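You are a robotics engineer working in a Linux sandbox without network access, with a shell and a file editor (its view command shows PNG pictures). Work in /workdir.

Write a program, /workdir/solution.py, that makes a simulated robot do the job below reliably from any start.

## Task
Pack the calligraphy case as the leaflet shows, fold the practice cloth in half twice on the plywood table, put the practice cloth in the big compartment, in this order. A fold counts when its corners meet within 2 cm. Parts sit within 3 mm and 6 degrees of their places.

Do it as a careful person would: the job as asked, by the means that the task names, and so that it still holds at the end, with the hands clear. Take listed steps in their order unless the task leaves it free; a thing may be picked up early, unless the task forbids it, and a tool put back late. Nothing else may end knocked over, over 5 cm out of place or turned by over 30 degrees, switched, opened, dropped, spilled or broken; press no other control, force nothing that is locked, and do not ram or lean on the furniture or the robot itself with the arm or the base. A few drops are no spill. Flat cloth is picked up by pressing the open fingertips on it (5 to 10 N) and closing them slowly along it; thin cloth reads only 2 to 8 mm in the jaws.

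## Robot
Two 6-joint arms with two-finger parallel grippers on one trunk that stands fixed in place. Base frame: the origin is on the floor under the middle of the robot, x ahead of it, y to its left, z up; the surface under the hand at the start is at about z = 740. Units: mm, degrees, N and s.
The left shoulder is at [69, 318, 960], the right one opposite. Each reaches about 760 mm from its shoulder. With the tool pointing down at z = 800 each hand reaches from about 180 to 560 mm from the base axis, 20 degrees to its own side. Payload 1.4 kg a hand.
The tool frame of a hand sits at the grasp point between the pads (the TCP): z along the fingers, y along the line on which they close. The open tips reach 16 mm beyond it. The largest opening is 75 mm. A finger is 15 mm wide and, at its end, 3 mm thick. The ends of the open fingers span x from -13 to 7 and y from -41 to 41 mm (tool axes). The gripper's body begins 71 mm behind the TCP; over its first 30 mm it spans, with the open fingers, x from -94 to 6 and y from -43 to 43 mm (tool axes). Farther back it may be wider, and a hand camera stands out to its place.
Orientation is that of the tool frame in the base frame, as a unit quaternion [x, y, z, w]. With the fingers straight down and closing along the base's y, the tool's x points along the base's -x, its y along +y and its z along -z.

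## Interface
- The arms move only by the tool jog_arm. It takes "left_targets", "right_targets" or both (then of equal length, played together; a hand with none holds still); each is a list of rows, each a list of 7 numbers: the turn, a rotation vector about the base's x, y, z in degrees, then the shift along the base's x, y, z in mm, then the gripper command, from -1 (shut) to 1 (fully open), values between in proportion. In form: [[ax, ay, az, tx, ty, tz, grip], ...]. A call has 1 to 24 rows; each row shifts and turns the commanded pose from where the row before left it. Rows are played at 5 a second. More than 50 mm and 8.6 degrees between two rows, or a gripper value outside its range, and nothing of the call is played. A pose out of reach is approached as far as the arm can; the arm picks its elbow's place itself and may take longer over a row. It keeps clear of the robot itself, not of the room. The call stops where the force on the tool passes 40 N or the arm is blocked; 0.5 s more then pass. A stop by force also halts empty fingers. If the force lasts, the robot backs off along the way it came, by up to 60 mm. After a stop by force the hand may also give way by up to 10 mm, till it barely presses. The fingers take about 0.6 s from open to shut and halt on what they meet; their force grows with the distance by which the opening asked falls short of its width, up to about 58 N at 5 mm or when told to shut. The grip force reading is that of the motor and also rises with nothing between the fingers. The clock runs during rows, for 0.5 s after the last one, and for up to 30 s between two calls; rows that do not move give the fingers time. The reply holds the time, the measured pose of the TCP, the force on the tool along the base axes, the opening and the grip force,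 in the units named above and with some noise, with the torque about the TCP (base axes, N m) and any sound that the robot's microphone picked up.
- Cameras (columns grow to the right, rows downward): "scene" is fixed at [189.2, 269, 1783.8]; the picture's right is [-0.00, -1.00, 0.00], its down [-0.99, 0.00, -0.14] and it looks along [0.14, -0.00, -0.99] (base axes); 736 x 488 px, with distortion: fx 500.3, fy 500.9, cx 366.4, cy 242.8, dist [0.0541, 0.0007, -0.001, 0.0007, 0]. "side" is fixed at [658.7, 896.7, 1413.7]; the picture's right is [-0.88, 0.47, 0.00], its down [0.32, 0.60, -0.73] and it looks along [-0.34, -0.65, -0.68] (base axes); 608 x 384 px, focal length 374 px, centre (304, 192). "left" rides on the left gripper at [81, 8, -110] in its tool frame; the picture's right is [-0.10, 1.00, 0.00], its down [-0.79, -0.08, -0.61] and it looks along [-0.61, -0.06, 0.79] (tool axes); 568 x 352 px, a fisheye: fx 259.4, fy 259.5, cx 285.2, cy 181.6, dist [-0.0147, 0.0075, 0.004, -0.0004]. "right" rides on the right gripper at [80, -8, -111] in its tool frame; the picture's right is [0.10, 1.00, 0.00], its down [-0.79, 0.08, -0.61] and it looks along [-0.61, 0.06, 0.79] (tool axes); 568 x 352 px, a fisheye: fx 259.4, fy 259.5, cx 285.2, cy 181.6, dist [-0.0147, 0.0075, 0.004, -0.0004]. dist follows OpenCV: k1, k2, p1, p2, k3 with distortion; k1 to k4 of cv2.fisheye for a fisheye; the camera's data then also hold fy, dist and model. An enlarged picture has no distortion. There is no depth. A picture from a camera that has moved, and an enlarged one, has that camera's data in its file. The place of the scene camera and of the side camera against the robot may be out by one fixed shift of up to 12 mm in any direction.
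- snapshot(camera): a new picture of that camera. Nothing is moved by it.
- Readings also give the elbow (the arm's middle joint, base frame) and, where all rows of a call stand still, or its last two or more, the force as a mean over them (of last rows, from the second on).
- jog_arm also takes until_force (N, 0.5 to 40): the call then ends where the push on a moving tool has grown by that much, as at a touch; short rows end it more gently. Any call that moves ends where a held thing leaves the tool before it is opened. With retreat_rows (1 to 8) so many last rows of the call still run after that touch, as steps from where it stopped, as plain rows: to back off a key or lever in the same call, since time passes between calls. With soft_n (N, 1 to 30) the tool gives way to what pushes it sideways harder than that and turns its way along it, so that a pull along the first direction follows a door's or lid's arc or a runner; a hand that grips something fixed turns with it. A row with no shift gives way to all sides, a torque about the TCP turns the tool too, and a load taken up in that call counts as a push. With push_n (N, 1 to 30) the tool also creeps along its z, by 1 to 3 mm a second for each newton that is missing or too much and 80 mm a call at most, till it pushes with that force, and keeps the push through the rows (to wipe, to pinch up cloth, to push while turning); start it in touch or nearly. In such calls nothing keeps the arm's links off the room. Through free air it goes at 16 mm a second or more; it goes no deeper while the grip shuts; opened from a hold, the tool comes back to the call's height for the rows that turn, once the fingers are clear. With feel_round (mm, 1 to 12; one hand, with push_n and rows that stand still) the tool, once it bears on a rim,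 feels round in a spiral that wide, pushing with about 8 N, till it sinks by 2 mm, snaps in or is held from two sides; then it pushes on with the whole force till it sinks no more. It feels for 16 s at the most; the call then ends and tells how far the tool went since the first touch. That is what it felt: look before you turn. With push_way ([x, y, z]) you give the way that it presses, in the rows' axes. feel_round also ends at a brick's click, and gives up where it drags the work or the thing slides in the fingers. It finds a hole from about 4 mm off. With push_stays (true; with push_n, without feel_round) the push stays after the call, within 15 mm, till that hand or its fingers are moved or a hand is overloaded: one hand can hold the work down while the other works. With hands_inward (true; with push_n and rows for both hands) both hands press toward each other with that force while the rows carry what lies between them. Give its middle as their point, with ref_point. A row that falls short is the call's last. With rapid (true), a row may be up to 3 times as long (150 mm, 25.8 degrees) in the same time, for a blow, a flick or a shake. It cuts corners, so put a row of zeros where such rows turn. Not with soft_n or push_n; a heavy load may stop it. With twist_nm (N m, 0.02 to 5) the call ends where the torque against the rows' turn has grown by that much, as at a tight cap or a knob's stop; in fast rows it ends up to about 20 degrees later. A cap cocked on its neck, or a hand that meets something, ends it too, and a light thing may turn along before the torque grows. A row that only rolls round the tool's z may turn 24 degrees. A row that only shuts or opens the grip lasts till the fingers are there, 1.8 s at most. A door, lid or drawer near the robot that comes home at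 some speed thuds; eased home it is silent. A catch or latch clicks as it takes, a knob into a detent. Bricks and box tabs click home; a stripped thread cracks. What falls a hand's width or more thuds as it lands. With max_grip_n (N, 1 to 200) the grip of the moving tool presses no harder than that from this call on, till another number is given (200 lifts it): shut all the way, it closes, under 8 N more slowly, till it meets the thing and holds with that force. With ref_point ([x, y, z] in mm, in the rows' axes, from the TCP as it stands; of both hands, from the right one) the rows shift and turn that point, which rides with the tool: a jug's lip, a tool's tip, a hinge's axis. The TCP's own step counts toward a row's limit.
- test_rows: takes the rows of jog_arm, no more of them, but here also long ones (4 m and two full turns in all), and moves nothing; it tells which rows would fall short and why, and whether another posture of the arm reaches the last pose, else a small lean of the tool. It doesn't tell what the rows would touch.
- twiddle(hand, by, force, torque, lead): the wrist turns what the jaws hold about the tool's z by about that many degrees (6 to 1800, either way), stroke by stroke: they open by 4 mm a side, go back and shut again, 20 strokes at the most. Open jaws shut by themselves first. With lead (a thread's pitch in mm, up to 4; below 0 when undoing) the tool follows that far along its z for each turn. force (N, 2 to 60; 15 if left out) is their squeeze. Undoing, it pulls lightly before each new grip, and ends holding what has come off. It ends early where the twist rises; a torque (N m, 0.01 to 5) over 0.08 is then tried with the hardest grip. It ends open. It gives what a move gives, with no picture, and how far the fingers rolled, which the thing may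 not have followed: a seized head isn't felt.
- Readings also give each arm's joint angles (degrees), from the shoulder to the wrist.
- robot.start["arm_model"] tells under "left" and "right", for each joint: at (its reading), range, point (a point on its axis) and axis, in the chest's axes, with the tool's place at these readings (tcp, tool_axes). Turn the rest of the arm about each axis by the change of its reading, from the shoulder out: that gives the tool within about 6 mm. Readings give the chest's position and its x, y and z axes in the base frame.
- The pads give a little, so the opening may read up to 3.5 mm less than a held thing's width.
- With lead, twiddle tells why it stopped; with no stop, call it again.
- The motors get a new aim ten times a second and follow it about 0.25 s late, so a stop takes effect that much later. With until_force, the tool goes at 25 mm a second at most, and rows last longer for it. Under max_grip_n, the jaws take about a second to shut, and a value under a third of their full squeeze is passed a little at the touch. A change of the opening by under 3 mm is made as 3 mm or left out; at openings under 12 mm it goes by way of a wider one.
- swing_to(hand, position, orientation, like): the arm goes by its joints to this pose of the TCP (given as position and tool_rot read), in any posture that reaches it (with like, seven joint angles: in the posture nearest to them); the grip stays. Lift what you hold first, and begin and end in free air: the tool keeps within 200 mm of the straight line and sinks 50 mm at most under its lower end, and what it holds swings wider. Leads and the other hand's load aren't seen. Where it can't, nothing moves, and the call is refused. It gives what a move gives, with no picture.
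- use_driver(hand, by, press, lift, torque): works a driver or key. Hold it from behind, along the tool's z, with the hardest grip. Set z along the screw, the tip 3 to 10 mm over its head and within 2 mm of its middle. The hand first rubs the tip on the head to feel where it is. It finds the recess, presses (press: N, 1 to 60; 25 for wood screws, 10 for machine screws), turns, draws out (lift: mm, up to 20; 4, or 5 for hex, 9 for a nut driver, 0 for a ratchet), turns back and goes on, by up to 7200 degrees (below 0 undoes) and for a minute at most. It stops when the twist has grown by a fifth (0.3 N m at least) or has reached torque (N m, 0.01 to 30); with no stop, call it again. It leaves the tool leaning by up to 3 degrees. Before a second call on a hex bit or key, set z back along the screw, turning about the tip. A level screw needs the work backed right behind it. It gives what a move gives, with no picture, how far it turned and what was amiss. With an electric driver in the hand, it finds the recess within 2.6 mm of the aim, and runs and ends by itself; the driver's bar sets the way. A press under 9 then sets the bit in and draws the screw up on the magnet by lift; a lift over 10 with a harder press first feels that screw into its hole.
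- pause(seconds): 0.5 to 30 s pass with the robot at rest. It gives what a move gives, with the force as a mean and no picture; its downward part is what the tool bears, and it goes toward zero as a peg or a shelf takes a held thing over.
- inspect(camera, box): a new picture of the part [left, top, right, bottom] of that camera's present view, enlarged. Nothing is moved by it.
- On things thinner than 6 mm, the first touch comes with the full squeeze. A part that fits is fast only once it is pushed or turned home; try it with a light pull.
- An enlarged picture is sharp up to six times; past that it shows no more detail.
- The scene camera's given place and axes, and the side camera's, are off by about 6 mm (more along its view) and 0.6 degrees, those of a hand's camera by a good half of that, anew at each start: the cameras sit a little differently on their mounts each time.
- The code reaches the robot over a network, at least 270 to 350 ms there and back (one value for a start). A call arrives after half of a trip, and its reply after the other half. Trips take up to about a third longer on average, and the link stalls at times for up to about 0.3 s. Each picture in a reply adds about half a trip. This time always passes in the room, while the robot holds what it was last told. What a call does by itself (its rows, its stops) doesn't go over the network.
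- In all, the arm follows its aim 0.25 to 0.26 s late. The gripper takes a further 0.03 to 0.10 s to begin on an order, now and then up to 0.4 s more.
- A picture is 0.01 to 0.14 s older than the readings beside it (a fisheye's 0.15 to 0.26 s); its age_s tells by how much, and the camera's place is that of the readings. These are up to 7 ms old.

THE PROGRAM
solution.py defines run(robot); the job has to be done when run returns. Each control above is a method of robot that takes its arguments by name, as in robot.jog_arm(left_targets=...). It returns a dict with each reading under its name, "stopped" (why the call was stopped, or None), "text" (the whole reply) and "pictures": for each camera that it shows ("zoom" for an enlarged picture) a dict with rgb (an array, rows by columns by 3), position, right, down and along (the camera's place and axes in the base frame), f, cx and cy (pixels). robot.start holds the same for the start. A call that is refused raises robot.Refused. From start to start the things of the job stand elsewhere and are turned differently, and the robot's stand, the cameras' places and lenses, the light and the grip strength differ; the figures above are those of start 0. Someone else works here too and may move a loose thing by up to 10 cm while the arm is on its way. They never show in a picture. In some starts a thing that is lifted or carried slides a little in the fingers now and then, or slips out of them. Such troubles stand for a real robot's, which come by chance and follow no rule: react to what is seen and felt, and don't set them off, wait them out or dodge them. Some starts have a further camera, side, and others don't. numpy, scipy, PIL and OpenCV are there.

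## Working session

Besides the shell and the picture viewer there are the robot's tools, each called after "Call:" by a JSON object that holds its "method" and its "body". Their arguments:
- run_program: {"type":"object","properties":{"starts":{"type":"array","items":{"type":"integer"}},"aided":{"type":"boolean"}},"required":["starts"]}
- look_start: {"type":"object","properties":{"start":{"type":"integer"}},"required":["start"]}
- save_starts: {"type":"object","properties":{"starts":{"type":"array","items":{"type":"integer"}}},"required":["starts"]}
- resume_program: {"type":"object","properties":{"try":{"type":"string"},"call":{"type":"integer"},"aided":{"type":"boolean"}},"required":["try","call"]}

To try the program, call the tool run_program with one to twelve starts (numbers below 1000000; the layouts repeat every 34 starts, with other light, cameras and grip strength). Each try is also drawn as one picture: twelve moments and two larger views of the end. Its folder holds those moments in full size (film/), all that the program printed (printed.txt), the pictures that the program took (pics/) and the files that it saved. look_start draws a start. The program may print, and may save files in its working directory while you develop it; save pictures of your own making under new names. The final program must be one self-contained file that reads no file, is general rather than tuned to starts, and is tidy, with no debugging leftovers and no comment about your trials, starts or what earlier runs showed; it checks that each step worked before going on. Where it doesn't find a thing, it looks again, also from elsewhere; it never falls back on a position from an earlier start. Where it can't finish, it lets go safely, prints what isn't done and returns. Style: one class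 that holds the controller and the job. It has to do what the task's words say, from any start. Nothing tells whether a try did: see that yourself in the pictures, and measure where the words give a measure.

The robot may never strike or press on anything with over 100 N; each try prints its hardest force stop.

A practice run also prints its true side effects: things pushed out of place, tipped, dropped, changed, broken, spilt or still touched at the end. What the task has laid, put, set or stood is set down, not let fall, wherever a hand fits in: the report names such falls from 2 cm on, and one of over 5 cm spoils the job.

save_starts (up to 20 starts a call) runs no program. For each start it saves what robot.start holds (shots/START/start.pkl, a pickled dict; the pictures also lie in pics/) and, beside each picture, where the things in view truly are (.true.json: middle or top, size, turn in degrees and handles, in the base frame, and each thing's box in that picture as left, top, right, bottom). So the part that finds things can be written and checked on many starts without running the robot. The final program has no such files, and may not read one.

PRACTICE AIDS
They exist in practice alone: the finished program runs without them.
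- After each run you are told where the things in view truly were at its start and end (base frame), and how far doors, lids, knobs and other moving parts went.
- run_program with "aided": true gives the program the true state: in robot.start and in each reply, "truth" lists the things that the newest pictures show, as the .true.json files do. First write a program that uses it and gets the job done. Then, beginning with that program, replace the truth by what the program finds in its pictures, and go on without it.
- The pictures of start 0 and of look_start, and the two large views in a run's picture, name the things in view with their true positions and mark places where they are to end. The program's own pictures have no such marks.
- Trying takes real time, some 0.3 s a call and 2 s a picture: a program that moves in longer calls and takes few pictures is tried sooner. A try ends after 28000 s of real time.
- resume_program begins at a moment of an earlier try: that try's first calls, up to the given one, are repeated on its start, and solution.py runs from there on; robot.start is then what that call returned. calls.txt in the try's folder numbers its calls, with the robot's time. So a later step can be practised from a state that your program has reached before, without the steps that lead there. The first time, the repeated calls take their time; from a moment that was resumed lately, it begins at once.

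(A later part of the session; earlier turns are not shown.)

```bash
cd /workdir; cat src/70_cloth.py
```

```text
    # ------------------------------------------------------------------------- planning the cloth

    def keep_out(self):
        return np.maximum(self.obstacles(), widened(height_field([self.trunk]), 12))

    def postures(self, hand, tips, spin, field, earlier, gap):
        """The best tool poses that have the fingertips at a frame, with their costs and angles.

        Where the hand takes hold, open by gap, it has no earlier angles and does not roll. Later it
        keeps near its first tilt, so as not to twist the cloth.
        """
        tilt, roll = grid(np.arange(-45, 46, 5), np.arange(-60, 61, 5) if earlier else [0])
        T = tips @ turn(Y, roll) @ fingertips(spin, tilt)
        margin = np.minimum(self.reach_margin(hand, T), self.reach_margin(hand, lift(12) @ T))
        cost = (tilt / (20 if earlier else 10)) ** 2 + (roll / 12) ** 2 + np.maximum(0, 9 - margin)
        if earlier:
            cost += ((tilt - earlier[0][0]) / 9) ** 2 + norm((np.c_[tilt, roll] - earlier[-1]) / 20) ** 2
        best = np.flatnonzero(margin > 2.5)
        best = best[cost[best].argsort()[:80]]
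        points, keep_off = hand_points(0, 26 if earlier else gap + 8)
        room = (headroom(field, apply(T[best], points)) - keep_off)[:, points[:, 2] < -12].min(1, initial=99)
        cost, best = (cost[best] + np.maximum(0, 6 - room))[room > 0], best[room > 0]
        return Record(poses=T[best], costs=cost, angles=np.c_[tilt, roll][best])

    def solo(self, hand, frames, field, spins=(90, -90), angles=()):
        """The cheapest way for a hand to hold a crease through its frames; without angles, to scoop it first."""
        best = Record(cost=np.inf)
        for spin in spins:
            plan = Record(cost=0, frames=frames, path=[], angles=list(angles))
            for frame in frames:
                options = self.postures(hand, frame, spin, field, plan.angles, 12)
                plan.cost += options.costs.min(initial=np.inf)
                if plan.cost >= best.cost:
                    break
                plan.angles.append(options.angles[options.costs.argmin()])
                plan.path.append(options.poses[options.costs.argmin()])
            best = min(best, plan, key=lambda plan: plan.cost)
        return best

    def duet(self, frames, field):
        """The cheapest way for both hands to pinch a crease and hold it through its frames."""
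        best = Record(cost=np.inf)
        for spins in ((90, 90), (90, -90)):
            plan = Record(cost=0, frames=frames, paths={hand: [] for hand in SIDE}, angles={hand: [] for hand in SIDE})
            for frame in frames:
                left, right = both = [self.postures(hand, frame @ shift((0, SIDE[hand] * SPAN / 2, 0)), spin, field,
                                                    plan.angles[hand], PINCH_GAP) for hand, spin in zip(SIDE, spins)]
                room = clearance(left.poses, right.poses)
                costs = np.where(room > 8, left.costs[:, None] + right.costs + np.maximum(0, 35 - room) / 2, np.inf)
                plan.cost += costs.min(initial=np.inf)
                if plan.cost >= best.cost:
                    break
                for hand, options, k in zip(SIDE, both, np.unravel_index(costs.argmin(), costs.shape)):
                    plan.angles[hand].append(options.angles[k])
                    plan.paths[hand].append(options.poses[k])
            best = min(best, plan, key=lambda plan: plan.cost)
        return best

    def lies_free(self, spine, field):
        """Whether the once folded cloth would lie on bare table with its spine there."""
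        points = apply(spine, np.c_[(*grid(np.linspace(-10, 185, 16), np.linspace(-150, 150, 20)), np.full(320, 3.0))])
        table = np.float32(self.table)
        return (headroom(field, points).min() > 0
                and all(cv2.pointPolygonTest(table, tuple(point[:2]), False) > 0 for point in points))

    def plan_folds(self):
        """Choose the place for the folds, and the hands' ways through both of them."""
        hold, field, case, options = middle_line(self.cloth), self.keep_out(), self.case.pose, []
        for x, y in zip(*grid(np.arange(250, 440, 20), (345, 365, 385))):
            spine = shift((x, case[Y, 3] + y, TABLE + 1))
            if self.lies_free(spine @ shift((-15, 0, 0)), field):
                frames = np.array([*hoisting(hold, laying(spine)[0]), *laying(spine)])
                flip = self.solo('left', turning_over(spine), field, [90], [(0, 0)])
                hems = apply(laying(spine)[0], [(0, -140, 0), (0, 140, 0)]) + (35, 0, -165)
                cost = (2 * flip.cost + ((x + 70 - case[X, 3]) / 40) ** 2 + (385 - y) / 20
                        + np.maximum(0, -headroom(field, hems)).max() / 4)
                options.append(Record(cost=cost + self.duet(frames[[0, -8, -1]], field).cost,
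                                      spine=spine, frames=frames))
        for option in sorted(options, key=lambda option: option.cost):
            plan = self.duet(option.frames, field)
            if np.isfinite(plan.cost + option.cost):
                plan.flip = self.solo('left', turning_over(option.spine), field, [90], plan.angles['left']).path
                return plan
        raise RuntimeError('the arms cannot both reach the cloth')

    # --------------------------------------------------------------------------- handling the cloth

    def find_cloth(self, stowed=False):
        """Measure the cloth from above, with the arms out of the way; failing that, from the left hand."""
        blanked = [self.leaflet, *self.bodies(self.case if stowed else None)]
        for hand in SIDE:
            self.park(hand, 50)
        points = cloth_outline(self.scene_view(), self.table, blanked)
        if points is not None:
            close = cloth_outline(self.scene_view(origin(cloth_shape(points).frame), 700), self.table, blanked)
            points = points if close is None else close
        for y in (95, 360) if stowed else (360, 200):
            if points is None:
                self.travel('left', self.gaze('left', apply(self.case.pose, (-60, y, 0)), 230, tilt=-5), 75)
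                points = cloth_outline(self.look('left'), self.table, blanked)
        if points is None:
            raise RuntimeError('the cloth was not found')
        self.cloth = cloth_shape(points)

    def apart(self, poses, height):
        """The hands' poses that much higher, and as much farther from each other."""
        away = unit((origin(poses['left'] - poses['right'])) * (1, 1, 0))
        return {hand: self.raised(hand, shift(SIDE[hand] * height / 2 * away) @ T, height)
                for hand, T in poses.items()}

    def rise(self, height, pace=6):
        self.move({hand: lift(height) @ self.tool(hand) for hand in SIDE}, pace)

    def pressing(self, hand, count):
        """Commands, one a row, that bring a hand at rest to press down with its fingertips."""
        arm = self.arms[hand]
        lever, lead = levers(hand, arm.q, 16 * UP), backward(hand, arm.command) - arm.q
        wanted = (np.where(lever > 0, *LEADS) * np.minimum(np.abs(lever) / 60, 1)
                  - np.degrees(PRESS * lever / 1000 / STIFFNESS))
        rows = np.arange(count)
        leads = lead + np.outer(np.minimum((rows + 1) / 3, 1), wanted - lead)
        return lift(0.3 * (rows % 2)) @ forward(hand, arm.q + leads)

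    def rub(self, gap):
        """Bring the fingers of both hands slowly to a gap while their tips press down."""
        gaps = {hand: arm.gap for hand, arm in self.arms.items()}
        done = np.r_[0, 0, 0, np.linspace(0, 1, 2 + int(max(abs(now - gap) for now in gaps.values()) / 6))]
        self.send({hand: self.pressing(hand, len(done)) for hand in SIDE},
                  {hand: np.clip((now + (gap - now) * done) / 37.5 - 1, -1, 1) for hand, now in gaps.items()})

    def set_gaps(self, gap, rows):
        """Open or shut both hands over so many rows, with the arms at rest."""
        for _ in range(3):
            if self.send({hand: np.repeat(arm.command[None], rows + 1, 0) for hand, arm in self.arms.items()},
                         {hand: np.interp(np.arange(rows + 1), (-1, rows - 1), (arm.grip, gap / 37.5 - 1))
                          for hand, arm in self.arms.items()}):
                return

    def print_under(self, hand, crease, lines, gathers=(0,)):
        """How the cloth's middle lies to a hand's fingertips, with the step that would lead there."""
        view, tool = self.hand_view(hand), self.tool(hand)
        tip = apply(tool, 16 * UP) - 5.6 * abs(tool[2, 0]) * UP
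        frame = shift(tip - origin(crease)) @ crease @ turn(Z, 90 + 90 * SIDE[hand])
        found = print_offset(view, frame, lines, gathers)
        edge = edge_distance(view, frame)
        found.miss = np.array([found.offset, 0 if edge is None else MARGIN - edge])
        found.step = shift(frame[:3, :2] @ found.miss)
        return found

    def straddle(self, crease, poses):
        """Press both hands' open fingertips down about the cloth's middle line, and give their poses."""
        for attempt in range(4):
            self.move({hand: [lift(14) @ T, lift(8) @ T] for hand, T in poses.items()}, 6)
            self.move(poses, 4)
            self.send({hand: self.pressing(hand, 4) for hand in SIDE})
            found = {hand: self.print_under(hand, crease, (0, 79)) for hand in SIDE}
            better = {hand: found[hand].step @ T for hand, T in poses.items()}
            if (max(np.abs(middle.miss).max() for middle in found.values()) <= 2.5 or attempt == 3
                    or any(self.reach_margin(hand, lift([0, 25]) @ T).min() < -1 for hand, T in better.items())):
                return poses
            self.rise(10)
            poses = better

    def hover(self, poses, gap):
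        """Bring open hands to their poses over the cloth. False if that has been moved meanwhile."""
        there = True
        for hand, T in poses.items():
            self.travel(hand, T, gap)
            there &= still_there(self.look(hand), self.cloth)
        return there

    def descend(self, poses):
        self.move({hand: [self.raised(hand, T, 40), lift(20) @ T] for hand, T in poses.items()}, 10, learn=True)

    def holding(self, *hands):
        """Whether there is cloth between the shut fingers of these hands."""
        return all(self.arms[hand].gap > 1 for hand in hands)

    def pinch(self, crease, poses, most):
        """Pinch up a pleat along the cloth's middle with both hands, and lift it a little.

        False, with the hands off it, if the pleat is uneven or gathers more than the most. The
        fingers stop pressing before they shut, or it would snap through and draw in cloth.
        """
        self.descend(poses)
        poses = self.straddle(crease, poses)
        self.rub(21)
        self.rise(1.5, 4)
        self.set_gaps(0, 1)
        pleats = [self.print_under(hand, crease, (79, 158), np.arange(10, 50)) for hand in SIDE]
        if all(abs(pleat.offset) < 5 and 18 < pleat.gather <= most for pleat in pleats):
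            self.move({hand: [lift(2) @ self.tool(hand), lift(25) @ poses[hand]] for hand in SIDE}, 8)
            if self.holding(*SIDE):
                return True
            self.move({hand: lift(3) @ poses[hand] for hand in SIDE}, 8)
        self.set_gaps(PINCH_GAP, 3)
        self.rise(30, 10)
        return False

    def smooth(self):
        """Press both hands on one half of the cloth and draw it away from the middle till all is flat."""
        field, crease = self.keep_out(), middle_line(self.cloth)
        beyond = apply(crease, [(225, y, 2) for y in (-130, 0, 130)])
        outward = headroom(field, beyond).min() > 0 and crease[X, 3] < self.case.pose[X, 3]
        for side in (1, -1) if outward else (-1, 1):
            plan = self.duet(crease @ shift(np.outer((55, 85, 115), (side, 0, 0))), field)
            if np.isfinite(plan.cost):
                poses = {hand: path[0] for hand, path in plan.paths.items()}
                self.hover(self.apart(poses, 80), PINCH_GAP)
                self.descend(poses)
                self.move(poses, 4, press=5)
                self.move({hand: path[1:] for hand, path in plan.paths.items()}, 10, press=5)
                self.rise(30, 10)
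                return

    def let_go(self, hand):
        """Open the fingers and draw them back from the cloth."""
        self.move({hand: lift(5) @ self.tool(hand)}, 6)
        self.set_gap(hand, 20, 3)
        back = lift(6) @ self.tool(hand) @ lift(-28)
        self.move({hand: [back, self.raised(hand, back, 70)]}, 12)

    def take_up(self):
        """Get the open cloth by its middle with both hands, and give the plan for its folds."""
        for attempt in range(8):
            self.find_cloth()
            if attempt and self.cloth.size[X] < CLOTH[X] - 5:
                self.smooth()
                self.find_cloth()
            plan = self.plan_folds()
            poses = {hand: path[0] for hand, path in plan.paths.items()}
            if self.hover(self.apart(poses, 80), PINCH_GAP) or attempt > 1:
                if self.pinch(plan.frames[0], poses, 24 if attempt < 5 else 30):
                    return plan
        raise RuntimeError('the cloth could not be pinched up evenly')

    def fold(self):
        """Hang the cloth from its middle and drag it down flat; then turn its left half over."""
        plan = self.take_up()
        self.move({hand: path[2:-7] for hand, path in plan.paths.items()}, 18)
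        self.note(self.robot.pause(seconds=1.5))
        self.move({hand: path[-7:] for hand, path in plan.paths.items()}, 8)
        if not self.holding(*SIDE):
            raise RuntimeError('the cloth slipped from the fingers')
        self.let_go('right')
        self.park('right', 30)
        self.move({'left': plan.flip[:-2]}, 12)
        self.move({'left': plan.flip[-2:]}, 5)
        self.let_go('left')
        self.find_cloth()
        self.check_quarter('on the table')

    def check_quarter(self, where):
        if (np.sort(self.cloth.size)[::-1] > CLOTH / 2 + 22).any():
            print(f'The corners of the cloth do not meet {where}.')

    def turn_round(self, angle, goal):
        """Press the left fingertips on the folded cloth, turn it by an angle and slide it to a place.

        False, with the cloth untouched, if that has been moved.
        """
        steps, middle = np.linspace(0, 1, 13), origin(self.cloth.frame)
        places = shift(middle + np.outer(np.minimum(2 * steps, 1), goal - middle) + 3 * UP)
        paths = [places @ turn(Z, spin + angle * steps) @ fingertips(0, 0)
                 for spin in (-90, -75, -105, -120, -60, -135)]
        path = max(paths, key=lambda path: min(self.reach_margin('left', path).min(), 8))
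        if not self.hover({'left': self.raised('left', path[0], 60)}, 75):
            return False
        self.move({'left': lift([25, 8]) @ path[0]}, 10)
        self.move({'left': path[0]}, 3, press=5)
        self.move({'left': path[1:]}, 24, press=5)
        self.move({'left': lift([10, 50]) @ self.tool('left')}, 10)
        return True

    def present(self):
        """Turn the folded cloth's thick crease toward the case."""
        goal = np.array([self.cloth.frame[X, 3], self.case.pose[Y, 3] + 395, TABLE + 1])
        half_turn = 180
        for _ in range(4):
            if self.turn_round(half_turn - skew(self.cloth), goal):
                half_turn = 0
            self.find_cloth()
            if not half_turn and abs(skew(self.cloth)) < 15 and norm(origin(self.cloth.frame) - goal) < 35:
                return
        raise RuntimeError('the folded cloth could not be turned toward the case')

    def scoop(self, plan):
        """Take a crease by its faces, one finger under it and one over it. False if that fails.

        The hand goes on while it shuts, so that the upper finger comes straight down and does not
        drag the top layer along.
        """
        way, gaps = unit(plan.frames[0][:3, X] * (1, 1, 0)), np.linspace(SCOOP_GAP, 0, 10)
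        slant = abs(plan.path[0][:3, Y] @ way)
        T, *shutting = (skimming(shift(-gap / 2 * slant * way) @ plan.path[0], gap, 2 - gap / 14) for gap in gaps)
        over, high, low, near, close = (shift(up * UP - back * way) @ T
                                        for back, up in ((40, 0), (36, 25), (30, 12), (26, 5), (17, 1)))
        if not self.hover({'right': self.raised('right', over, 70)}, SCOOP_GAP):
            return False
        self.move({'right': [high, low, near]}, 10, learn=True)
        self.move({'right': [close, T]}, 5)
        self.move({'right': shutting}, grips={'right': gaps / 37.5 - 1})
        self.set_gap('right', 0)
        if self.holding('right'):
            self.move({'right': [lift(2) @ self.tool('right'), plan.path[1]]}, 8)
            if self.holding('right'):
                return True
            self.move({'right': lift(2) @ T}, 8)
        self.set_gap('right', SCOOP_GAP, 3)
        self.move({'right': [near, self.raised('right', near, 70)]}, 10)
        return False

    def stow(self):
        """Draw the folded cloth into the big compartment by its thick crease."""
        self.present()
        for _ in range(5):
            crease = crease_between(*near_side(self.cloth, self.cloth.frame @ turn(Z, 90), (-40, 40)))
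            plan = self.solo('right', towing(crease, self.case.pose), self.keep_out())
            if not np.isfinite(plan.cost):
                raise RuntimeError('the right hand cannot reach the folded cloth')
            if self.scoop(plan):
                break
            self.find_cloth()
        else:
            raise RuntimeError('the folded cloth could not be taken')
        self.move({'right': plan.path[2:]}, 8)
        self.let_go('right')
        self.find_cloth(stowed=True)
        if (np.abs(apply(inverse(self.case.pose), self.cloth.points) - COMPARTMENT)[:, :2] > (126, 94)).any():
            raise RuntimeError('the cloth lies over the wall of the compartment')
        self.check_quarter('in the compartment')
```

```bash
cd /workdir; cat src/38_cloth_model.py
```

```text
# ------------------------------------------------------------------------------------------- cloth

CLOTH = np.array([343.0, 274.0])
# Each hand pinches the cloth this far from its edge, which leaves the span between the two.
MARGIN, PINCH_GAP = 21.0, 50.0
SPAN = CLOTH[1] - 2 * MARGIN
PRESS = 8.0
SCOOP_GAP, SCOOP_DEPTH, ROLL = 36.0, 33.0, 46.0


def fingertips(yaw, tilt):
    """The tool pose that has the lower edge of the fingertips at the origin."""
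    T = hand_pose(np.zeros(3), yaw, tilt)
    return lift(5.6 * np.abs(T[..., 2, 0])) @ T @ lift(-16)


def clearance(left, right):
    """The room between the arms for each pair of tool poses, with balls standing for the links."""
    balls = []
    for hand, T in zip(SIDE, (left, right)):
        top, elbow, bend, wrist = map(origin, chain(hand, backward(hand, T))[1:5])
        arm = np.stack([top, (top + elbow) / 2, elbow, (elbow + bend) / 2, bend, wrist], -2)
        tool = apply(T, [(0, 0, 0), (-22, 0, -38), (-58, 0, -90), (-25, 0, -90), (81, 0, -110)])
        balls.append(np.concatenate([arm, tool], -2))
    radii = np.array([70, 70, 84, 66, 80, 76, 20, 34, 50, 50, 44])
    return (norm(balls[0][:, None, :, None] - balls[1][:, None]) - radii[:, None] - radii).min((2, 3))


def skimming(T, gap, height):
    """The tool pose moved up or down so that its open fingertips are that high over the table."""
    tips = apply(T, np.c_[(*grid((-5.9, 5.3), (-gap / 2 - 3, gap / 2 + 3)), np.full(4, 16.0))])
    return lift(TABLE + height - tips[:, 2].min()) @ T


def scooping(crease):
    """The frame of the shut fingertips that hold a crease on the table.

    Here and below a crease runs along its frame's y, with the flaps toward x.
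    """
    return crease @ shift((SCOOP_DEPTH, 0, 4)) @ turn(Y, -ROLL)


def laying(spine):
    """Frames of the hanging cloth's middle as it is dragged down flat.

    The flaps touch down in a nearly level sweep: a flap that is lowered onto its edge curls under.
    """
    out, up = (250, 250, 195, 160, 95, 42, 25, 0), (176, 166, 150, 128, 75, 24, 8, 5)
    return spine @ shift(np.c_[out, np.zeros(8), up]) @ turn(Y, -40)


def hoisting(start, end):
    """Frames of the cloth's middle as it is pinched, lifted till it hangs free and brought to a frame."""
    top, steps = lift(186) @ start, np.linspace(0, 1, 5)[:-1]
    turned = untwist(inverse(top) @ end) * (1, 1, 1, 0, 0, 0)
    across = shift(np.outer(steps, origin(end - top))) @ top @ [twist(k * turned) for k in steps]
    return np.array([start, lift(25) @ start, lift(75) @ start, *across])


def turning_over(spine):
    """Frames of the left fingertips as they lay their end of the spine on the other end.

    They keep a little toward the flaps, so that the loose corner slides round on the table and is
    only drawn onto the cloth at the last: pushed over cloth it sticks and curls under.
    """
    angle = np.r_[np.arange(10, 180, 20), 180, 180]
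    aside = np.outer((angle / 180) ** 2, (4, -5, 3)) + 9 * UP
    aside[-1] = (-10, 3, 9)
    radius = SPAN / 2 - 16 * np.sin(np.radians(angle))
    return spine @ shift(aside) @ turn(Y, -ROLL) @ turn(Z, -angle) @ shift(np.outer(radius, (0, 1, 0)))


def towing(crease, case):
    """Frames of the fingertips that take a crease and draw it over the wall into the compartment."""
    end, hold = case @ shift((0, 50, 5)) @ turn(Z, 90), scooping(crease)
    far, aside, _ = origin(inverse(end) @ hold)
    out = np.r_[far - 18, np.linspace(far - 48, 92, 4), 50, 22, 7, 0]
    up = np.r_[48, np.full(4, 68), 60, 36, 18, 9]
    left = np.clip((out - 92) / (far - 110), 0, 1)
    way = (end @ shift(np.c_[out, aside * left, up]) @ turn(Z, heading((inverse(end) @ crease)[:3, X]) * left)
           @ turn(Y, -np.interp(out, (7, 22), (32, ROLL))))
    return np.array([hold, shift(-6 * crease[:3, X]) @ lift(22) @ hold, *way])


def cloth_outline(view, table, blanked):
    """The points round the patch on the table that has the cloth's colour and most of its red print."""
    low = table.min(0)
    tint = tints(plan_view(view, low, table.max(0), TABLE + 4, 1.0)) - view.white
    red, blue, bright = np.moveaxis(cv2.GaussianBlur(tint, (3, 3), 0), -1, 0)
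    mask = np.uint8((red < 0.3) & (np.abs(blue - 0.07) < 0.17) & (bright > -1))
    mask *= cover(np.zeros_like(mask), table - low, 1)
    for body in blanked:
        cover(mask, shadow(view, apply(body.pose, body.shape.points), TABLE + 4) - low, 0)
    for operation in (cv2.MORPH_CLOSE, cv2.MORPH_OPEN):
        mask = cv2.morphologyEx(mask, operation, np.ones((7, 7)))
    outlines, _ = cv2.findContours(mask, cv2.RETR_EXTERNAL, cv2.CHAIN_APPROX_NONE)
    red = np.nan_to_num(red)
    printed = cv2.GaussianBlur(red, (0, 0), 1.5) - cv2.GaussianBlur(red, (0, 0), 6) > 0.04
    printed &= cv2.erode(mask, np.ones((15, 15))) > 0
    shares = [printed[cv2.drawContours(np.zeros_like(mask), [line], 0, 1, -1) > 0].sum() for line in outlines]
    if max(shares, default=0) < 300:
        return None
    return np.float32(low + outlines[np.argmax(shares)][:, 0, ::-1])


def cloth_shape(points):
    """The rectangle round an outline, and the outline's corners.

    The corners are indexed by their side along the rectangle's x, then y, the lower first.
    """
    middle, _, angle = cv2.minAreaRect(points)
    frame = shift((*middle, TABLE + 1)) @ turn(Z, (angle + 45) % 90 - 45)
    points = np.c_[points, np.full(len(points), TABLE + 1)]
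    flat = apply(inverse(frame), points)[:, :2]
    corners = points[[[(flat @ (x, y)).argmax() for y in (-1, 1)] for x in (-1, 1)]]
    return Record(frame=frame, size=np.ptp(flat, axis=0), corners=corners, points=points)


def skew(cloth):
    """The angle from the base's x to the cloth's long side."""
    return (heading(cloth.frame[:3, cloth.size.argmax()]) + 90) % 180 - 90


def near_side(cloth, frame, ys):
    """The points of an outline that are lowest along a frame's x, at these places along its y."""
    flat = apply(inverse(frame), cloth.points)
    return apply(frame, [(flat[np.abs(flat[:, 1] - y) < 10, 0].min(), y, 0) for y in ys])


def crease_between(right, left):
    return shift((right + left) / 2) @ turn(Z, heading(left - right) - 90)


def middle_line(cloth):
    """The frame of the line that halves the open cloth."""
    frame = crease_between(*cloth.corners.mean(0))
    return crease_between(*(near_side(cloth, frame @ turn(Z, angle), [0])[0] for angle in (90, -90)))


def cloth_tints(view, frame, xs, ys):
    """The tints on a grid in a frame's plane; NaN where the camera does not see it."""
    points = apply(frame, np.stack(np.broadcast_arrays(xs[:, None], ys, 0.0), -1))
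    uv = project(view, points)
    seen = in_picture(view, uv)
    for body in riders(view):
        seen &= ~hidden(body, origin(eye_pose(view)), points.reshape(-1, 3)).reshape(seen.shape)
    return np.where(seen[..., None], tints(sample(view.picture['rgb'], uv)) - view.white, np.nan)


def still_there(view, cloth):
    """Whether no plywood shows where the cloth was measured to lie."""
    xs = np.arange(-200, 200, 4.0)
    inside = np.zeros((len(xs), len(xs)), np.uint8)
    cv2.fillPoly(inside, [np.int32((apply(inverse(cloth.frame), cloth.points)[:, 1::-1] - xs[0]) / 4)], 1)
    bare = cv2.erode(inside, np.ones((7, 7))) * (cloth_tints(view, cloth.frame, xs, xs)[..., 1] < -0.08)
    return cv2.morphologyEx(bare, cv2.MORPH_OPEN, np.ones((3, 3))).sum() < 40


def mean_seen(values, axis):
    return np.nansum(values, axis) / np.where(np.isnan(values).all(axis), np.nan, np.isfinite(values).sum(axis))


def red_lines(profile):
    """How much redder than its surroundings each place is, in a profile with steps of 0.5 mm."""
    seen, red = np.isfinite(profile) * 1.0, np.nan_to_num(profile)
    near, wide = (gaussian_filter1d(red, s) / (gaussian_filter1d(seen, s) + 1e-6) for s in (2.5, 10))
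    return (near - wide) * (gaussian_filter1d(seen, 4) > 0.9)


def edge_distance(view, frame):
    """How far from a frame's origin, against its y, the cloth ends on the plywood; None if unseen."""
    ys = np.arange(12, -48, -0.5)
    wood = mean_seen(cloth_tints(view, frame, np.arange(-14, 15, 2.0), ys)[..., 1], 0) < -0.08
    return -ys[wood.argmax()] if wood.any() else None


def print_offset(view, frame, lines, gathers=(0,)):
    """Where along a frame's x the middle of the cloth is, by the red lines at these distances from it.

    The frame's y points into the cloth. A pinch has drawn the lines in by one of the gathers.
    """
    xs = np.arange(-200, 200, 0.5)
    red = red_lines(mean_seen(cloth_tints(view, frame, xs, np.arange(8, 40, 2.0))[..., 0], 1))
    offset, gather = grid(np.arange(-26, 26, 0.5), gathers)
    score = sum(np.interp(offset + side * (line - gather), xs, red) / (1 + line / 80)
                for line in lines for side in (1, -1))
    return Record(offset=offset[score.argmax()], gather=gather[score.argmax()], score=score.max())
```

```bash
cd /workdir; cat dev/lab31.py; cat dev/t123.py; cat dev/lg.sh; cat src/90_run.py
```

```text
from cl import *
after(M,'edge_distance',lambda r,*a:STATE.meas.append(f'e{r}'))
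_st=M.still_there
def st(view,cloth):
    r=_st(view,cloth); o=''.join('.' if _st(view,Record(frame=shift(d)@cloth.frame,points=cloth.points+d)) else 'M' for d in np.array([(35,0,0),(-35,0,0),(0,35,0),(0,-35,0)]))
    log('S' if r else '## MOVED',o); return r
M.still_there=st
class Cloth:
    """mixin: traces the cloth work"""
    def truec(s):
        t=[x for x in (STATE.truth or []) if x['name']=='practice cloth']; return np.array(t[0]['own_corners']) if t else None
    def d(s,sign=1):
        C=s.truec(); return '' if C is None else c_(sign*(C[[0,2,1]]-C[3])[:,:2])+f's{norm(C[:,None]-C).max():.0f}'
    def keep(s,tag,view=None): cv2.imwrite(f'x{s.shots:02d}_{tag}.png',(view or STATE.scene).picture['rgb'][:,:,::-1]); s.shots+=1
    def scene_view(s,*a):
        v=super().scene_view(*a); STATE.scene=v; return v
    def pinch(s,*a):
        ok=super().pinch(*a); m=[x.split('(')[0] for x in said().split()]
        log('## P',len(m)//4-1,*m[-4::2],ok); return ok
    def smooth(s): super().smooth(); log('## smooth')
    def find_cloth(s,*a,**k):
        super().find_cloth(*a,**k); s.keep('cloth'); log('## C',c_(s.cloth.size),c_(origin(s.cloth.frame)[:2]),'%.0f'%skew(s.cloth),s.d(-1 if getattr(s,'turned',0) else 1) if s.cloth.size.max()<230 else '')
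    def turn_round(s,*a): r=super().turn_round(*a); s.turned=1; return r
    def scoop(s,plan): r=super().scoop(plan); log('## sc',r,s.arms['right'].gap,s.d(-1)); return r
    def let_go(s,hand):
        super().let_go(hand); C=s.truec()
        if hand=='right' and not getattr(s,'turned',0) and C is not None: log('## f1',c_(C[0,:2]-C[3,:2]),c_(C[1,:2]-C[2,:2]))
class L31(Cloth,CL):
    def move(s,paths,pace=30.0,grips=None,**k):
        shut=grips and np.size(grips.get('right',0))==10
        if shut: s.shot('open',cam='right'); log('## o',s.d(-1))
        r=super().move(paths,pace,grips,**k)
        if shut: s.shot('shut',cam='right')
        return r
def work(j): j.setup(); j.fold(); checkpoint(j,'stow'); j.stow()
def run(robot): guard(robot,work,L31)
import sys; sys.path.insert(0,'/workdir/dev')
from rig import *
import glob,re
for s in sys.argv[2:]:
    d=f'runs/{sys.argv[1]}_start{s}'; n0=int(re.search(r'ck_(\d+)_stow',glob.glob(d+'/ck_*_stow.pkl')[0]).group(1)); out=[]; last=None; n=-1
    for name,kw,r in calls(d):
        if isinstance(r,str): continue
        n+=1
        t=[x for x in (r.get('truth') or []) if x['name']=='practice cloth']
        if n>=n0 and t:
            C=np.array(t[0]['own_corners']); v=C[0,:2]-C[3,:2]; w=C[2,:2]-C[3,:2]
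            k=np.r_[v,w].astype(int)
            if last is None or np.abs(k-last).max()>2: out.append(f'{n}{name[:3]}{k.tolist()}g{r.get("right_finger_gap",0):.0f}'.replace(' ','')); last=k
    print(s,*out)
#!/bin/bash
for d in $(ls -d /workdir/runs/$1_start* | sort -t t -k3 -n); do echo "== ${d##*start}"; grep '##' $d/log.txt | sed 's/^[^#]*## //' | grep -v "${2:-^steep \[\|^f1 pinch\|^f1 hang}" | sed 's/np.int64//g' | cut -c1-150; done

    # ------------------------------------------------------------------------------- the whole job

    def withdraw(self):
        """Set down whatever a hand still holds, open both and take them clear."""
        for hand, arm in self.arms.items():
            if arm.grip < 1 and arm.gap < 60:
                points = hand_points(arm.gap)[0]
                if arm.held:
                    points = np.vstack([points, apply(arm.hold, arm.held.skin)])
                room = headroom(self.obstacles(arm.held), apply(self.tool(hand), points)).min()
                if arm.held or arm.grip < -0.9:
                    self.move({hand: self.raised(hand, self.tool(hand), -max(room - 1, 0))}, 8)
                    self.release(hand, min(arm.gap + 16, 75))
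        for hand in SIDE:
            self.park(hand, 50)

    def do(self):
        """Work through the steps; where one fails, let go and tell what is left."""
        steps = [('find the case and the parts', self.prepare),
                 *((f'pack the {part.name}', partial(self.pack, part)) for part in self.parts),
                 ('fold the cloth twice', self.fold),
                 ('put the cloth in the big compartment', self.stow)]
        try:
            while steps:
                steps[0][1]()
                steps.pop(0)
        except (RuntimeError, self.robot.Refused) as trouble:
            print(f'Stopped: {trouble}. Not done: {", ".join(name for name, _ in steps)}.')
        self.withdraw()


def run(robot):
    Job(robot).do()
```

```bash
cd /workdir; cat src/40_control.py
```

```text
class Job:
    """The controller of the robot and the job that it does."""

    def __init__(self, robot):
        self.robot = robot
        self.random = np.random.default_rng(0)
        self.arms = {hand: self.new_arm(hand) for hand in SIDE}
        self.overhead = Record(pose=camera_pose(robot.start['pictures']['scene']))
        self.whites = {}
        self.case, self.board, self.rails, self.leaflet = (
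            Record(shape=shape, pose=None) for shape in (CASE, BOARD, RAILS, LEAFLET))
        self.trunk = Record(shape=TRUNK, pose=np.eye(4))
        self.table = self.cloth = None
        self.parts = make_parts()

    # ---------------------------------------------------------------------------------------- arms

    def new_arm(self, hand):
        start = self.robot.start
        pose = self.read_pose(start, hand)
        mount = inverse(pose) @ camera_pose(start['pictures'][hand])
        return Record(command=pose, q=backward(hand, pose), slack=np.zeros(6), grip=1.0,
                      gap=start[hand + '_finger_gap'], errors=ERROR_MEAN.copy(),
                      doubt=np.diag(ERROR_SPREAD ** 2), leads=LEADS.copy(), given_mount=mount,
                      mount=mount, held=None, hold=None, astray=False)

    @staticmethod
    def read_pose(reply, hand):
        T = shift(reply[hand + '_position'])
        T[:3, :3] = Rotation.from_quat(reply[hand + '_tool_rot']).as_matrix()
        return T

    def links(self, hand, errors=None):
        """The true angles of an arm's links."""
        arm = self.arms[hand]
        errors = arm.errors if errors is None else errors
        return arm.q + joint_errors(hand, arm.q, errors) + errors[LASH] * arm.slack

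    def tool(self, hand):
        return true_pose(hand, self.links(hand), self.arms[hand].errors)

    def readings_for(self, hand, links):
        errors = self.arms[hand].errors
        return links - joint_errors(hand, links - joint_errors(hand, links, errors), errors)

    def reach_margin(self, hand, T):
        """Degrees left to the nearest joint limit at these tool poses; negative out of reach."""
        errors = self.arms[hand].errors
        q = true_links(hand, T, errors) - errors[OFFSET]
        return np.nan_to_num(np.minimum(q - JOINT_LOW, JOINT_HIGH - q).min(-1), nan=-90.0)

    def note(self, reply):
        """Take over the readings of a reply. The local calibration fades with the way gone."""
        for hand, arm in self.arms.items():
            q = backward(hand, self.read_pose(reply, hand))
            gone = q - arm.q
            arm.q, arm.gap = q, reply[hand + '_finger_gap']
            kept = np.ones(36)
            kept[LOCAL] = np.exp(-norm(gone) / 50 - min(norm(gone), 1) / 12)
            arm.errors = arm.errors * kept
            arm.doubt = arm.doubt * np.outer(kept, kept) + np.diag((1 - kept ** 2) * ERROR_SPREAD ** 2)
        return reply

    def swing(self, hand, T):
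        """Go through free air to a pose as it is read; this also fixes the commanded pose."""
        arm = self.arms[hand]
        before = arm.q
        try:
            self.note(self.robot.swing_to(hand=hand, position=origin(T).tolist(),
                                          orientation=Rotation.from_matrix(T[:3, :3]).as_quat().tolist()))
            arm.command, arm.astray = T, False
            arm.slack = np.clip(arm.slack + (arm.q - before) / 0.25, -1, 1)
        except self.robot.Refused:
            q = backward(hand, T)
            self.move({hand: true_pose(hand, q + joint_errors(hand, q, arm.errors), arm.errors)})
            arm.astray = True

    @staticmethod
    def rows(start, poses, grip):
        before = np.concatenate([start[None], poses[:-1]])
        return np.c_[untwist(poses @ inverse(before))[:, :3], origin(poses) - origin(before),
                     np.broadcast_to(grip, len(poses))]

    def send(self, commands, grips=None, **options):
        """Play commanded poses, a row each, for one hand or both. False if they fell short.

        A stop makes the measured poses the commanded ones, for both arms.
        """
        rows = {hand: self.rows(self.arms[hand].command, poses, (grips or {}).get(hand, self.arms[hand].grip))
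                for hand, poses in commands.items()}
        count = len(next(iter(commands.values())))
        for part in np.array_split(np.arange(count), -(-count // 24)):
            reply = self.note(self.robot.jog_arm(
                **{hand + '_targets': rows[hand][part].tolist() for hand in rows}, **options))
            short = 'out of reach' in reply['text']
            for hand, arm in self.arms.items():
                if hand in rows:
                    arm.command, arm.grip = commands[hand][part[-1]], float(rows[hand][part[-1], 6])
                    arm.astray |= short or 'push_n' in options
                if reply['stopped'] or short and hand in rows:
                    arm.command = forward(hand, arm.q)
            if reply['stopped'] or short:
                return False
        return True

    def allowed(self, hand, *poses):
        """Whether the robot would let the tool go to these poses; it keeps well clear of its own body."""
        arm = self.arms[hand]
        aims = self.readings_for(hand, true_links(hand, shift((-5, 0, 0)) @ poses[::-1], arm.errors))
        if np.isnan(aims).any():
            return True
        poses = forward(hand, np.vstack([np.linspace(backward(hand, arm.command), aims[0], 7)[1:], aims[1:]]))
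        reply = self.robot.test_rows(**{hand + '_targets': self.rows(arm.command, poses, arm.grip).tolist()})
        return "robot's body" not in reply['text']

    def move(self, paths, pace=30.0, grips=None, learn=False, press=0.0):
        """Take one hand or both through true tool poses, by at most pace mm a row.

        Each joint's command leads it by its friction and by what the load makes it sag, so that it
        arrives where it should. Slow moves through free air can teach the leads.
        """
        ways, counts = {}, 1
        for hand, path in paths.items():
            way = true_links(hand, np.reshape(path, (-1, 4, 4)), self.arms[hand].errors)
            if self.reach_margin(hand, np.reshape(path, (-1, 4, 4))).min() < -2.5:
                raise RuntimeError(f'a pose is out of the {hand} arm\'s reach')
            ways[hand] = way = np.vstack([self.links(hand), way])
            poses = forward(hand, way)
            steps = untwist(inverse(poses[:-1]) @ poses[1:])
            need = np.max([norm(steps[:, 3:]), 5 * norm(steps[:, :3]),
                           4 * np.abs(np.diff(way, axis=0)).max(1)], 0)
            counts = np.maximum(counts, np.ceil(need / pace).astype(int))
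        aims = {}
        for hand, way in ways.items():
            arm = self.arms[hand]
            links = np.vstack([np.linspace(a, b, n + 1)[1:] for a, b, n in zip(way, way[1:], counts)])
            sense, offsets = np.zeros(6), []
            for leg in np.diff(way, axis=0):
                sense = np.where(np.abs(leg) > 0.04, np.sign(leg), sense)
                arm.slack = np.where(sense == 0, arm.slack, sense)
                lead = (arm.leads[0] * (1 - sense) + arm.leads[1] * (1 + sense)) / 2
                offsets.append(lead - arm.errors[LASH] * arm.slack)
            aim = self.readings_for(hand, links) + np.repeat(offsets, counts, 0)
            if arm.held:
                torque = arm.held.mass * 9.81 * levers(hand, links, origin(arm.hold)) / 1000
                aim += np.degrees(torque / STIFFNESS)
            aim -= np.degrees(press * levers(hand, links, 16 * UP) / 1000 / STIFFNESS)
            aim = np.clip(aim, JOINT_LOW + 0.3, JOINT_HIGH - 0.3)
            aims[hand] = np.vstack([backward(hand, arm.command), aim, aim[-1]])
        before = {hand: self.arms[hand].q for hand in ways}
        done = self.send(self.within_row_limits(aims), grips)
        for hand, way in ways.items() if done and learn else ():
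            arm, leg, short = self.arms[hand], way[-1] - way[-2], way[-1] - self.links(hand)
            stuck = (np.abs(arm.q - before[hand]) < 0.04) & (short * leg > 0) & (np.abs(short) > 0.08)
            more = np.where(stuck, 0.22 * np.sign(short), 0.35 * np.clip(short, -0.6, 0.6))
            arm.leads = LEADS * np.clip((arm.leads + more * [leg < -0.3, leg > 0.3]) / LEADS, 0.4, 2.2)
        return done

    @staticmethod
    def within_row_limits(aims):
        """Commanded poses along joint angles, with every step that is too long for a row halved."""
        while True:
            poses = {hand: forward(hand, q) for hand, q in aims.items()}
            steps = np.array([untwist(inverse(T[:-1]) @ T[1:]) for T in poses.values()])
            long = np.flatnonzero(((norm(steps[..., :3]) > 8.4) | (norm(steps[..., 3:]) > 49)).any(0))
            if not len(long):
                return {hand: T[1:] for hand, T in poses.items()}
            aims = {hand: np.insert(q, long + 1, (q[long] + q[long + 1]) / 2, 0)
                    for hand, q in aims.items()}

    def set_gap(self, hand, gap, rows=1, **options):
        """Open or shut the fingers to a gap, over so many rows, with the arm at rest."""
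        arm = self.arms[hand]
        grips = np.linspace(arm.grip, np.clip(gap / 37.5 - 1, -1, 1), rows + 1)[1:]
        return self.send({hand: np.repeat(arm.command[None], rows, 0)}, {hand: grips}, **options)

    def bodies(self, but=None):
        """The things whose places are known."""
        things = [self.case, self.board, self.rails, *self.parts]
        return [thing for thing in things if thing.pose is not None and thing is not but]

    def obstacles(self, but=None):
        return widened(height_field([*self.bodies(but), self.leaflet, self.trunk]), 2)

    def raised(self, hand, T, height):
        """The pose that much higher, and tilted or drawn inward where the arm needs that."""
        bearing = turn(Z, heading(origin(T) - shoulder(hand)))
        lean, inward = grid(np.arange(-30, 61, 2), (0, 0.3, 0.6))
        poses = (shift(origin(T)) @ bearing @ shift(height * np.c_[-inward, 0 * lean, 1 + 0 * lean])
                 @ turn(Y, -lean) @ inverse(bearing) @ shift(-origin(T)) @ T)
        cost = np.abs(lean) + 60 * inward - 100 * np.minimum(self.reach_margin(hand, poses), 2.5)
        return poses[cost.argmin()]

    def route(self, hand, T):
        """The lowest and straightest way to a pose that keeps the hand and its load clear.

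        A long way also clears the tallest part, wherever someone may have put that.
        """
        arm, here = self.arms[hand], self.tool(hand)
        field = np.maximum(self.obstacles(arm.held), TABLE + 68 * (norm(origin(T - here)[:2]) > 60))
        points = hand_points(arm.gap, 75 - arm.gap)[0]
        if arm.held:
            points = np.vstack([points, apply(arm.hold, arm.held.skin[:300])])
        best = (-np.inf, None)
        for rise, inward in sorted(zip(*grid(np.arange(0, 200, 10), (0, 50, 100, 150))), key=sum):
            level = min(here[2, 3], T[2, 3]) + rise
            path = [self.raised(hand, E, level - E[2, 3]) if level > E[2, 3] else E for E in (here, T)]
            if inward:
                middle = true_pose(hand, true_links(hand, np.array(path), arm.errors).mean(0), arm.errors)
                path.insert(1, shift(inward * unit((shoulder(hand) - origin(middle)) * (1, 1, 0))) @ middle)
            if self.reach_margin(hand, np.array(path)).min() > -2:
                links = true_links(hand, np.array(path), arm.errors)
                way = np.linspace(links[:-1], links[1:], 24).reshape(-1, 6)
                room = headroom(field, apply(true_pose(hand, way, arm.errors), points)).min()
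                if room > best[0] + 3 or room > 16:
                    best = room, path
                if room > 16:
                    break
        return [*(best[1] or []), T]

    def travel(self, hand, T, gap=None):
        """Go to a pose through free air. If the command has gone astray, fix it on arrival."""
        arm = self.arms[hand]
        grips = None if gap is None else {hand: min(gap / 37.5 - 1, 1)}
        done = self.move({hand: self.route(hand, T)}, 24 if arm.held else 36, grips)
        if done and (arm.astray or norm(origin(self.tool(hand) - T)) > 9):
            self.swing(hand, forward(hand, arm.q))
        return done

    def park(self, hand, bearing=PARKED[0]):
        """Take an arm out of the way, to its own side."""
        q = np.r_[SIDE[hand] * bearing, PARKED[1:]]
        arm = self.arms[hand]
        if np.abs(arm.q - q)[1:4].max() > 8 or SIDE[hand] * arm.q[0] < bearing - 8:
            self.travel(hand, true_pose(hand, q, arm.errors))

    # ------------------------------------------------------------------------------------- cameras

    def scene_view(self, centre=None, width=None):
        """A picture from above: all of it, or enlarged so that it spans width mm about a point."""
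        if centre is None:
            picture = self.robot.snapshot(camera='scene')['pictures']['scene']
            return make_view(picture, self.overhead, white=self.whites.get('scene'))
        lens = self.robot.start['pictures']['scene']
        size = np.array(lens['rgb'].shape[1::-1], float)
        seen = apply(inverse(self.overhead.pose), centre)
        box = size * np.clip(width * lens['f'] / seen[2] / size[0], 1 / 6, 1)
        corner = np.clip(pixels(lens, seen) - box / 2, 0, size - box)
        reply = self.robot.inspect(camera='scene', box=np.r_[corner, corner + box].astype(int).tolist())
        picture = reply['pictures']['zoom']
        given = inverse(camera_pose(lens)) @ camera_pose(picture)
        return make_view(picture, self.overhead, given, self.whites.get('scene'))

    def hand_view(self, hand):
        """A picture from a hand at rest, on a carrier that stands for the tool."""
        arm = self.arms[hand]
        for _ in range(4):
            picture = self.robot.snapshot(camera=hand)['pictures'][hand]
            pose = camera_pose(picture) @ inverse(arm.given_mount)
            crept = norm(origin(pose) - origin(forward(hand, arm.q)))
            arm.q = backward(hand, pose)
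            if crept < 1.0:
                break
        view = make_view(picture, Record(pose=self.tool(hand)), arm.mount, self.whites.get(hand),
                         [gripper_blocker(arm.gap)])
        if view.white is None:
            view.white = self.whites[hand] = white_point(view, self.case)
        return view

    def tool_doubt(self, hand):
        """How the tool's pose varies with the arm's errors, and the covariance that results."""
        arm = self.arms[hand]
        back = inverse(self.tool(hand))
        varied = [true_pose(hand, self.links(hand, e), e) for e in arm.errors + 0.01 * np.eye(36)]
        slope = untwist(back @ np.array(varied)).T / 0.01
        return slope, slope @ arm.doubt @ slope.T + np.diag([0.02] * 3 + [0.05] * 3) ** 2

    def localise(self, hand, view, landmarks, others=()):
        """Find the tool's pose from the landmarks in its picture and calibrate the arm with it."""
        arm, tool = self.arms[hand], view.carrier
        slope, doubt = self.tool_doubt(hand)
        expected, best = tool.pose, None
        spread = np.sqrt(np.diag(doubt))
        blur = view.picture['f'] * (np.radians(spread[:3].max()) + spread[3:].max() / 250)
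        span = float(np.clip(2 * blur, 4, 30))
        for attempt in range(16 if span > 10 else 4):
            scatter = self.random.multivariate_normal(np.zeros(6), doubt) * min(attempt, 2) * 0.6
            tool.pose = expected @ twist(scatter)
            if span > 10 or attempt:
                u, v = np.degrees(best_slide(view, landmarks, max(span, 10), others) / view.picture['f'])
                tool.pose = tool.pose @ view.mount @ twist([v, -u, 0, 0, 0, 0]) @ inverse(view.mount)
            reaches = [r for r in (10, 7, 5) if r < span or attempt] + [4, 3, 2]
            fit = align([view], landmarks, [unknown(tool, doubt, expected)], reaches, others, 6)
            fit.met, fit.pose = fit.share @ fit.count / max(fit.count.sum(), 1), tool.pose
            if best is None or fit.met > best.met:
                best = fit
            if best.met > 0.75:
                break
        found = best.met > 0.6 and best.count.sum() > 40
        if found:
            gain = arm.doubt @ slope.T
            weight = best.information @ np.linalg.inv(np.eye(6) + doubt @ best.information)
            arm.errors = arm.errors + gain @ np.linalg.solve(doubt, untwist(inverse(expected) @ best.pose))
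            left = arm.doubt - gain @ weight @ gain.T
            arm.doubt = (left + left.T) / 2
        tool.pose = self.tool(hand)
        return found

    def find_mount(self, hand, picture):
        """Fit the camera's place on the hand to the outline of the fingers."""
        arm = self.arms[hand]
        fingers = Record(shape=finger_outline(arm.gap), pose=np.eye(4))
        camera = Record(pose=None)
        view, best = make_view(picture, camera), (0, arm.mount)
        for depth in (0, 3, -3):
            camera.pose = arm.given_mount @ lift(depth)
            slide = best_slide(view, [fingers], 16, spacing=3) * 115 / picture['f']
            camera.pose = camera.pose @ shift([*-slide, 0])
            prior = unknown(camera, [0.3] * 3 + [3] * 3, arm.given_mount)
            fit = align([view], [fingers], [prior], [6, 4, 3, 2, 2], spacing=2)
            best = max(best, (fit.share[0], camera.pose), key=lambda pair: pair[0])
        arm.mount = best[1]
        return best[0]

    # --------------------------------------------------------------------------- case, board, arms

    def find_furniture(self):
        """Locate the case and the board; their known sizes also set the scene camera right."""
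        flat = [1e-3, 1e-3, 3, 20, 20, 1e-3]
        given = self.overhead.pose
        for _ in range(3):
            whole = self.scene_view()
            self.case.pose = find_slab(whole, 240, 366, 24, lambda rgb: tints(rgb)[..., 0])
            self.board.pose = find_slab(whole, 330, 240, BOARD_TOP, lambda rgb: tints(rgb) @ (-1, 1, 0))
            bodies = [self.case, self.board]
            unknowns = [unknown(body, flat) for body in bodies]
            unknowns.append(unknown(self.overhead, [0.5, 0.5, 0.4, 4, 4, 8], given))
            align([whole], bodies, unknowns, [4, 3, 2, 2], spacing=3)
            views = [self.scene_view(origin(body.pose), 600) for body in bodies]
            fit = align(views, bodies, unknowns, [4, 3, 2, 2], spacing=3)
            if fit.share.min() > 0.55:
                self.rails.pose = self.board.pose
                whole.white = self.whites['scene'] = white_point(whole, self.case)
                self.leaflet.pose = find_leaflet(whole, self.case)
                self.table = find_table(whole, bodies)
                return whole
        raise RuntimeError('the case or the parts board was not found')

    def landmarks(self):
        return [self.case, self.board]

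    def gaze(self, hand, target, height, swivel=0.0, tilt=10.0):
        """A tool pose at a height over the table, with the camera looking toward the target."""
        yaw = heading(target - shoulder(hand))
        for back in range(0, 400, 20):
            place = apply(turn(Z, yaw), (-back, 0, 0)) + (*target[:2], TABLE + height)
            T = hand_pose(place, yaw + swivel, tilt)
            if self.reach_margin(hand, T) > 4:
                break
        return T

    def calibrate(self, hand):
        """Show the case to an arm's camera from several poses, then the board to the left one."""
        side, case, board = SIDE[hand], self.case.pose, self.board.pose
        stops = [(apply(case, (-40, 60 * side, 0)), 190, 0, 10),
                 (apply(case, (-60, 40 + 90 * side, 0)), 140, 40 * side, 25),
                 (apply(case, (-30, 70 + 130 * side, 0)), 130, -30 * side, 0)]
        if hand == 'left':
            stops += [(apply(board, (-30, -60, 0)), 190, 0, 10), (apply(board, (0, 0, 0)), 160, 40, 25)]
        found = 0
        for number, stop in enumerate(stops):
            self.swing(hand, self.gaze(hand, *stop))
            self.note(self.robot.pause(seconds=1.0))
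            view = self.hand_view(hand)
            if not number:
                self.find_mount(hand, view.picture)
                view.mount = self.arms[hand].mount
            found += self.localise(hand, view, self.landmarks(), self.bodies())
        if found < 2:
            raise RuntimeError(f'the {hand} camera does not recognise the case')
```

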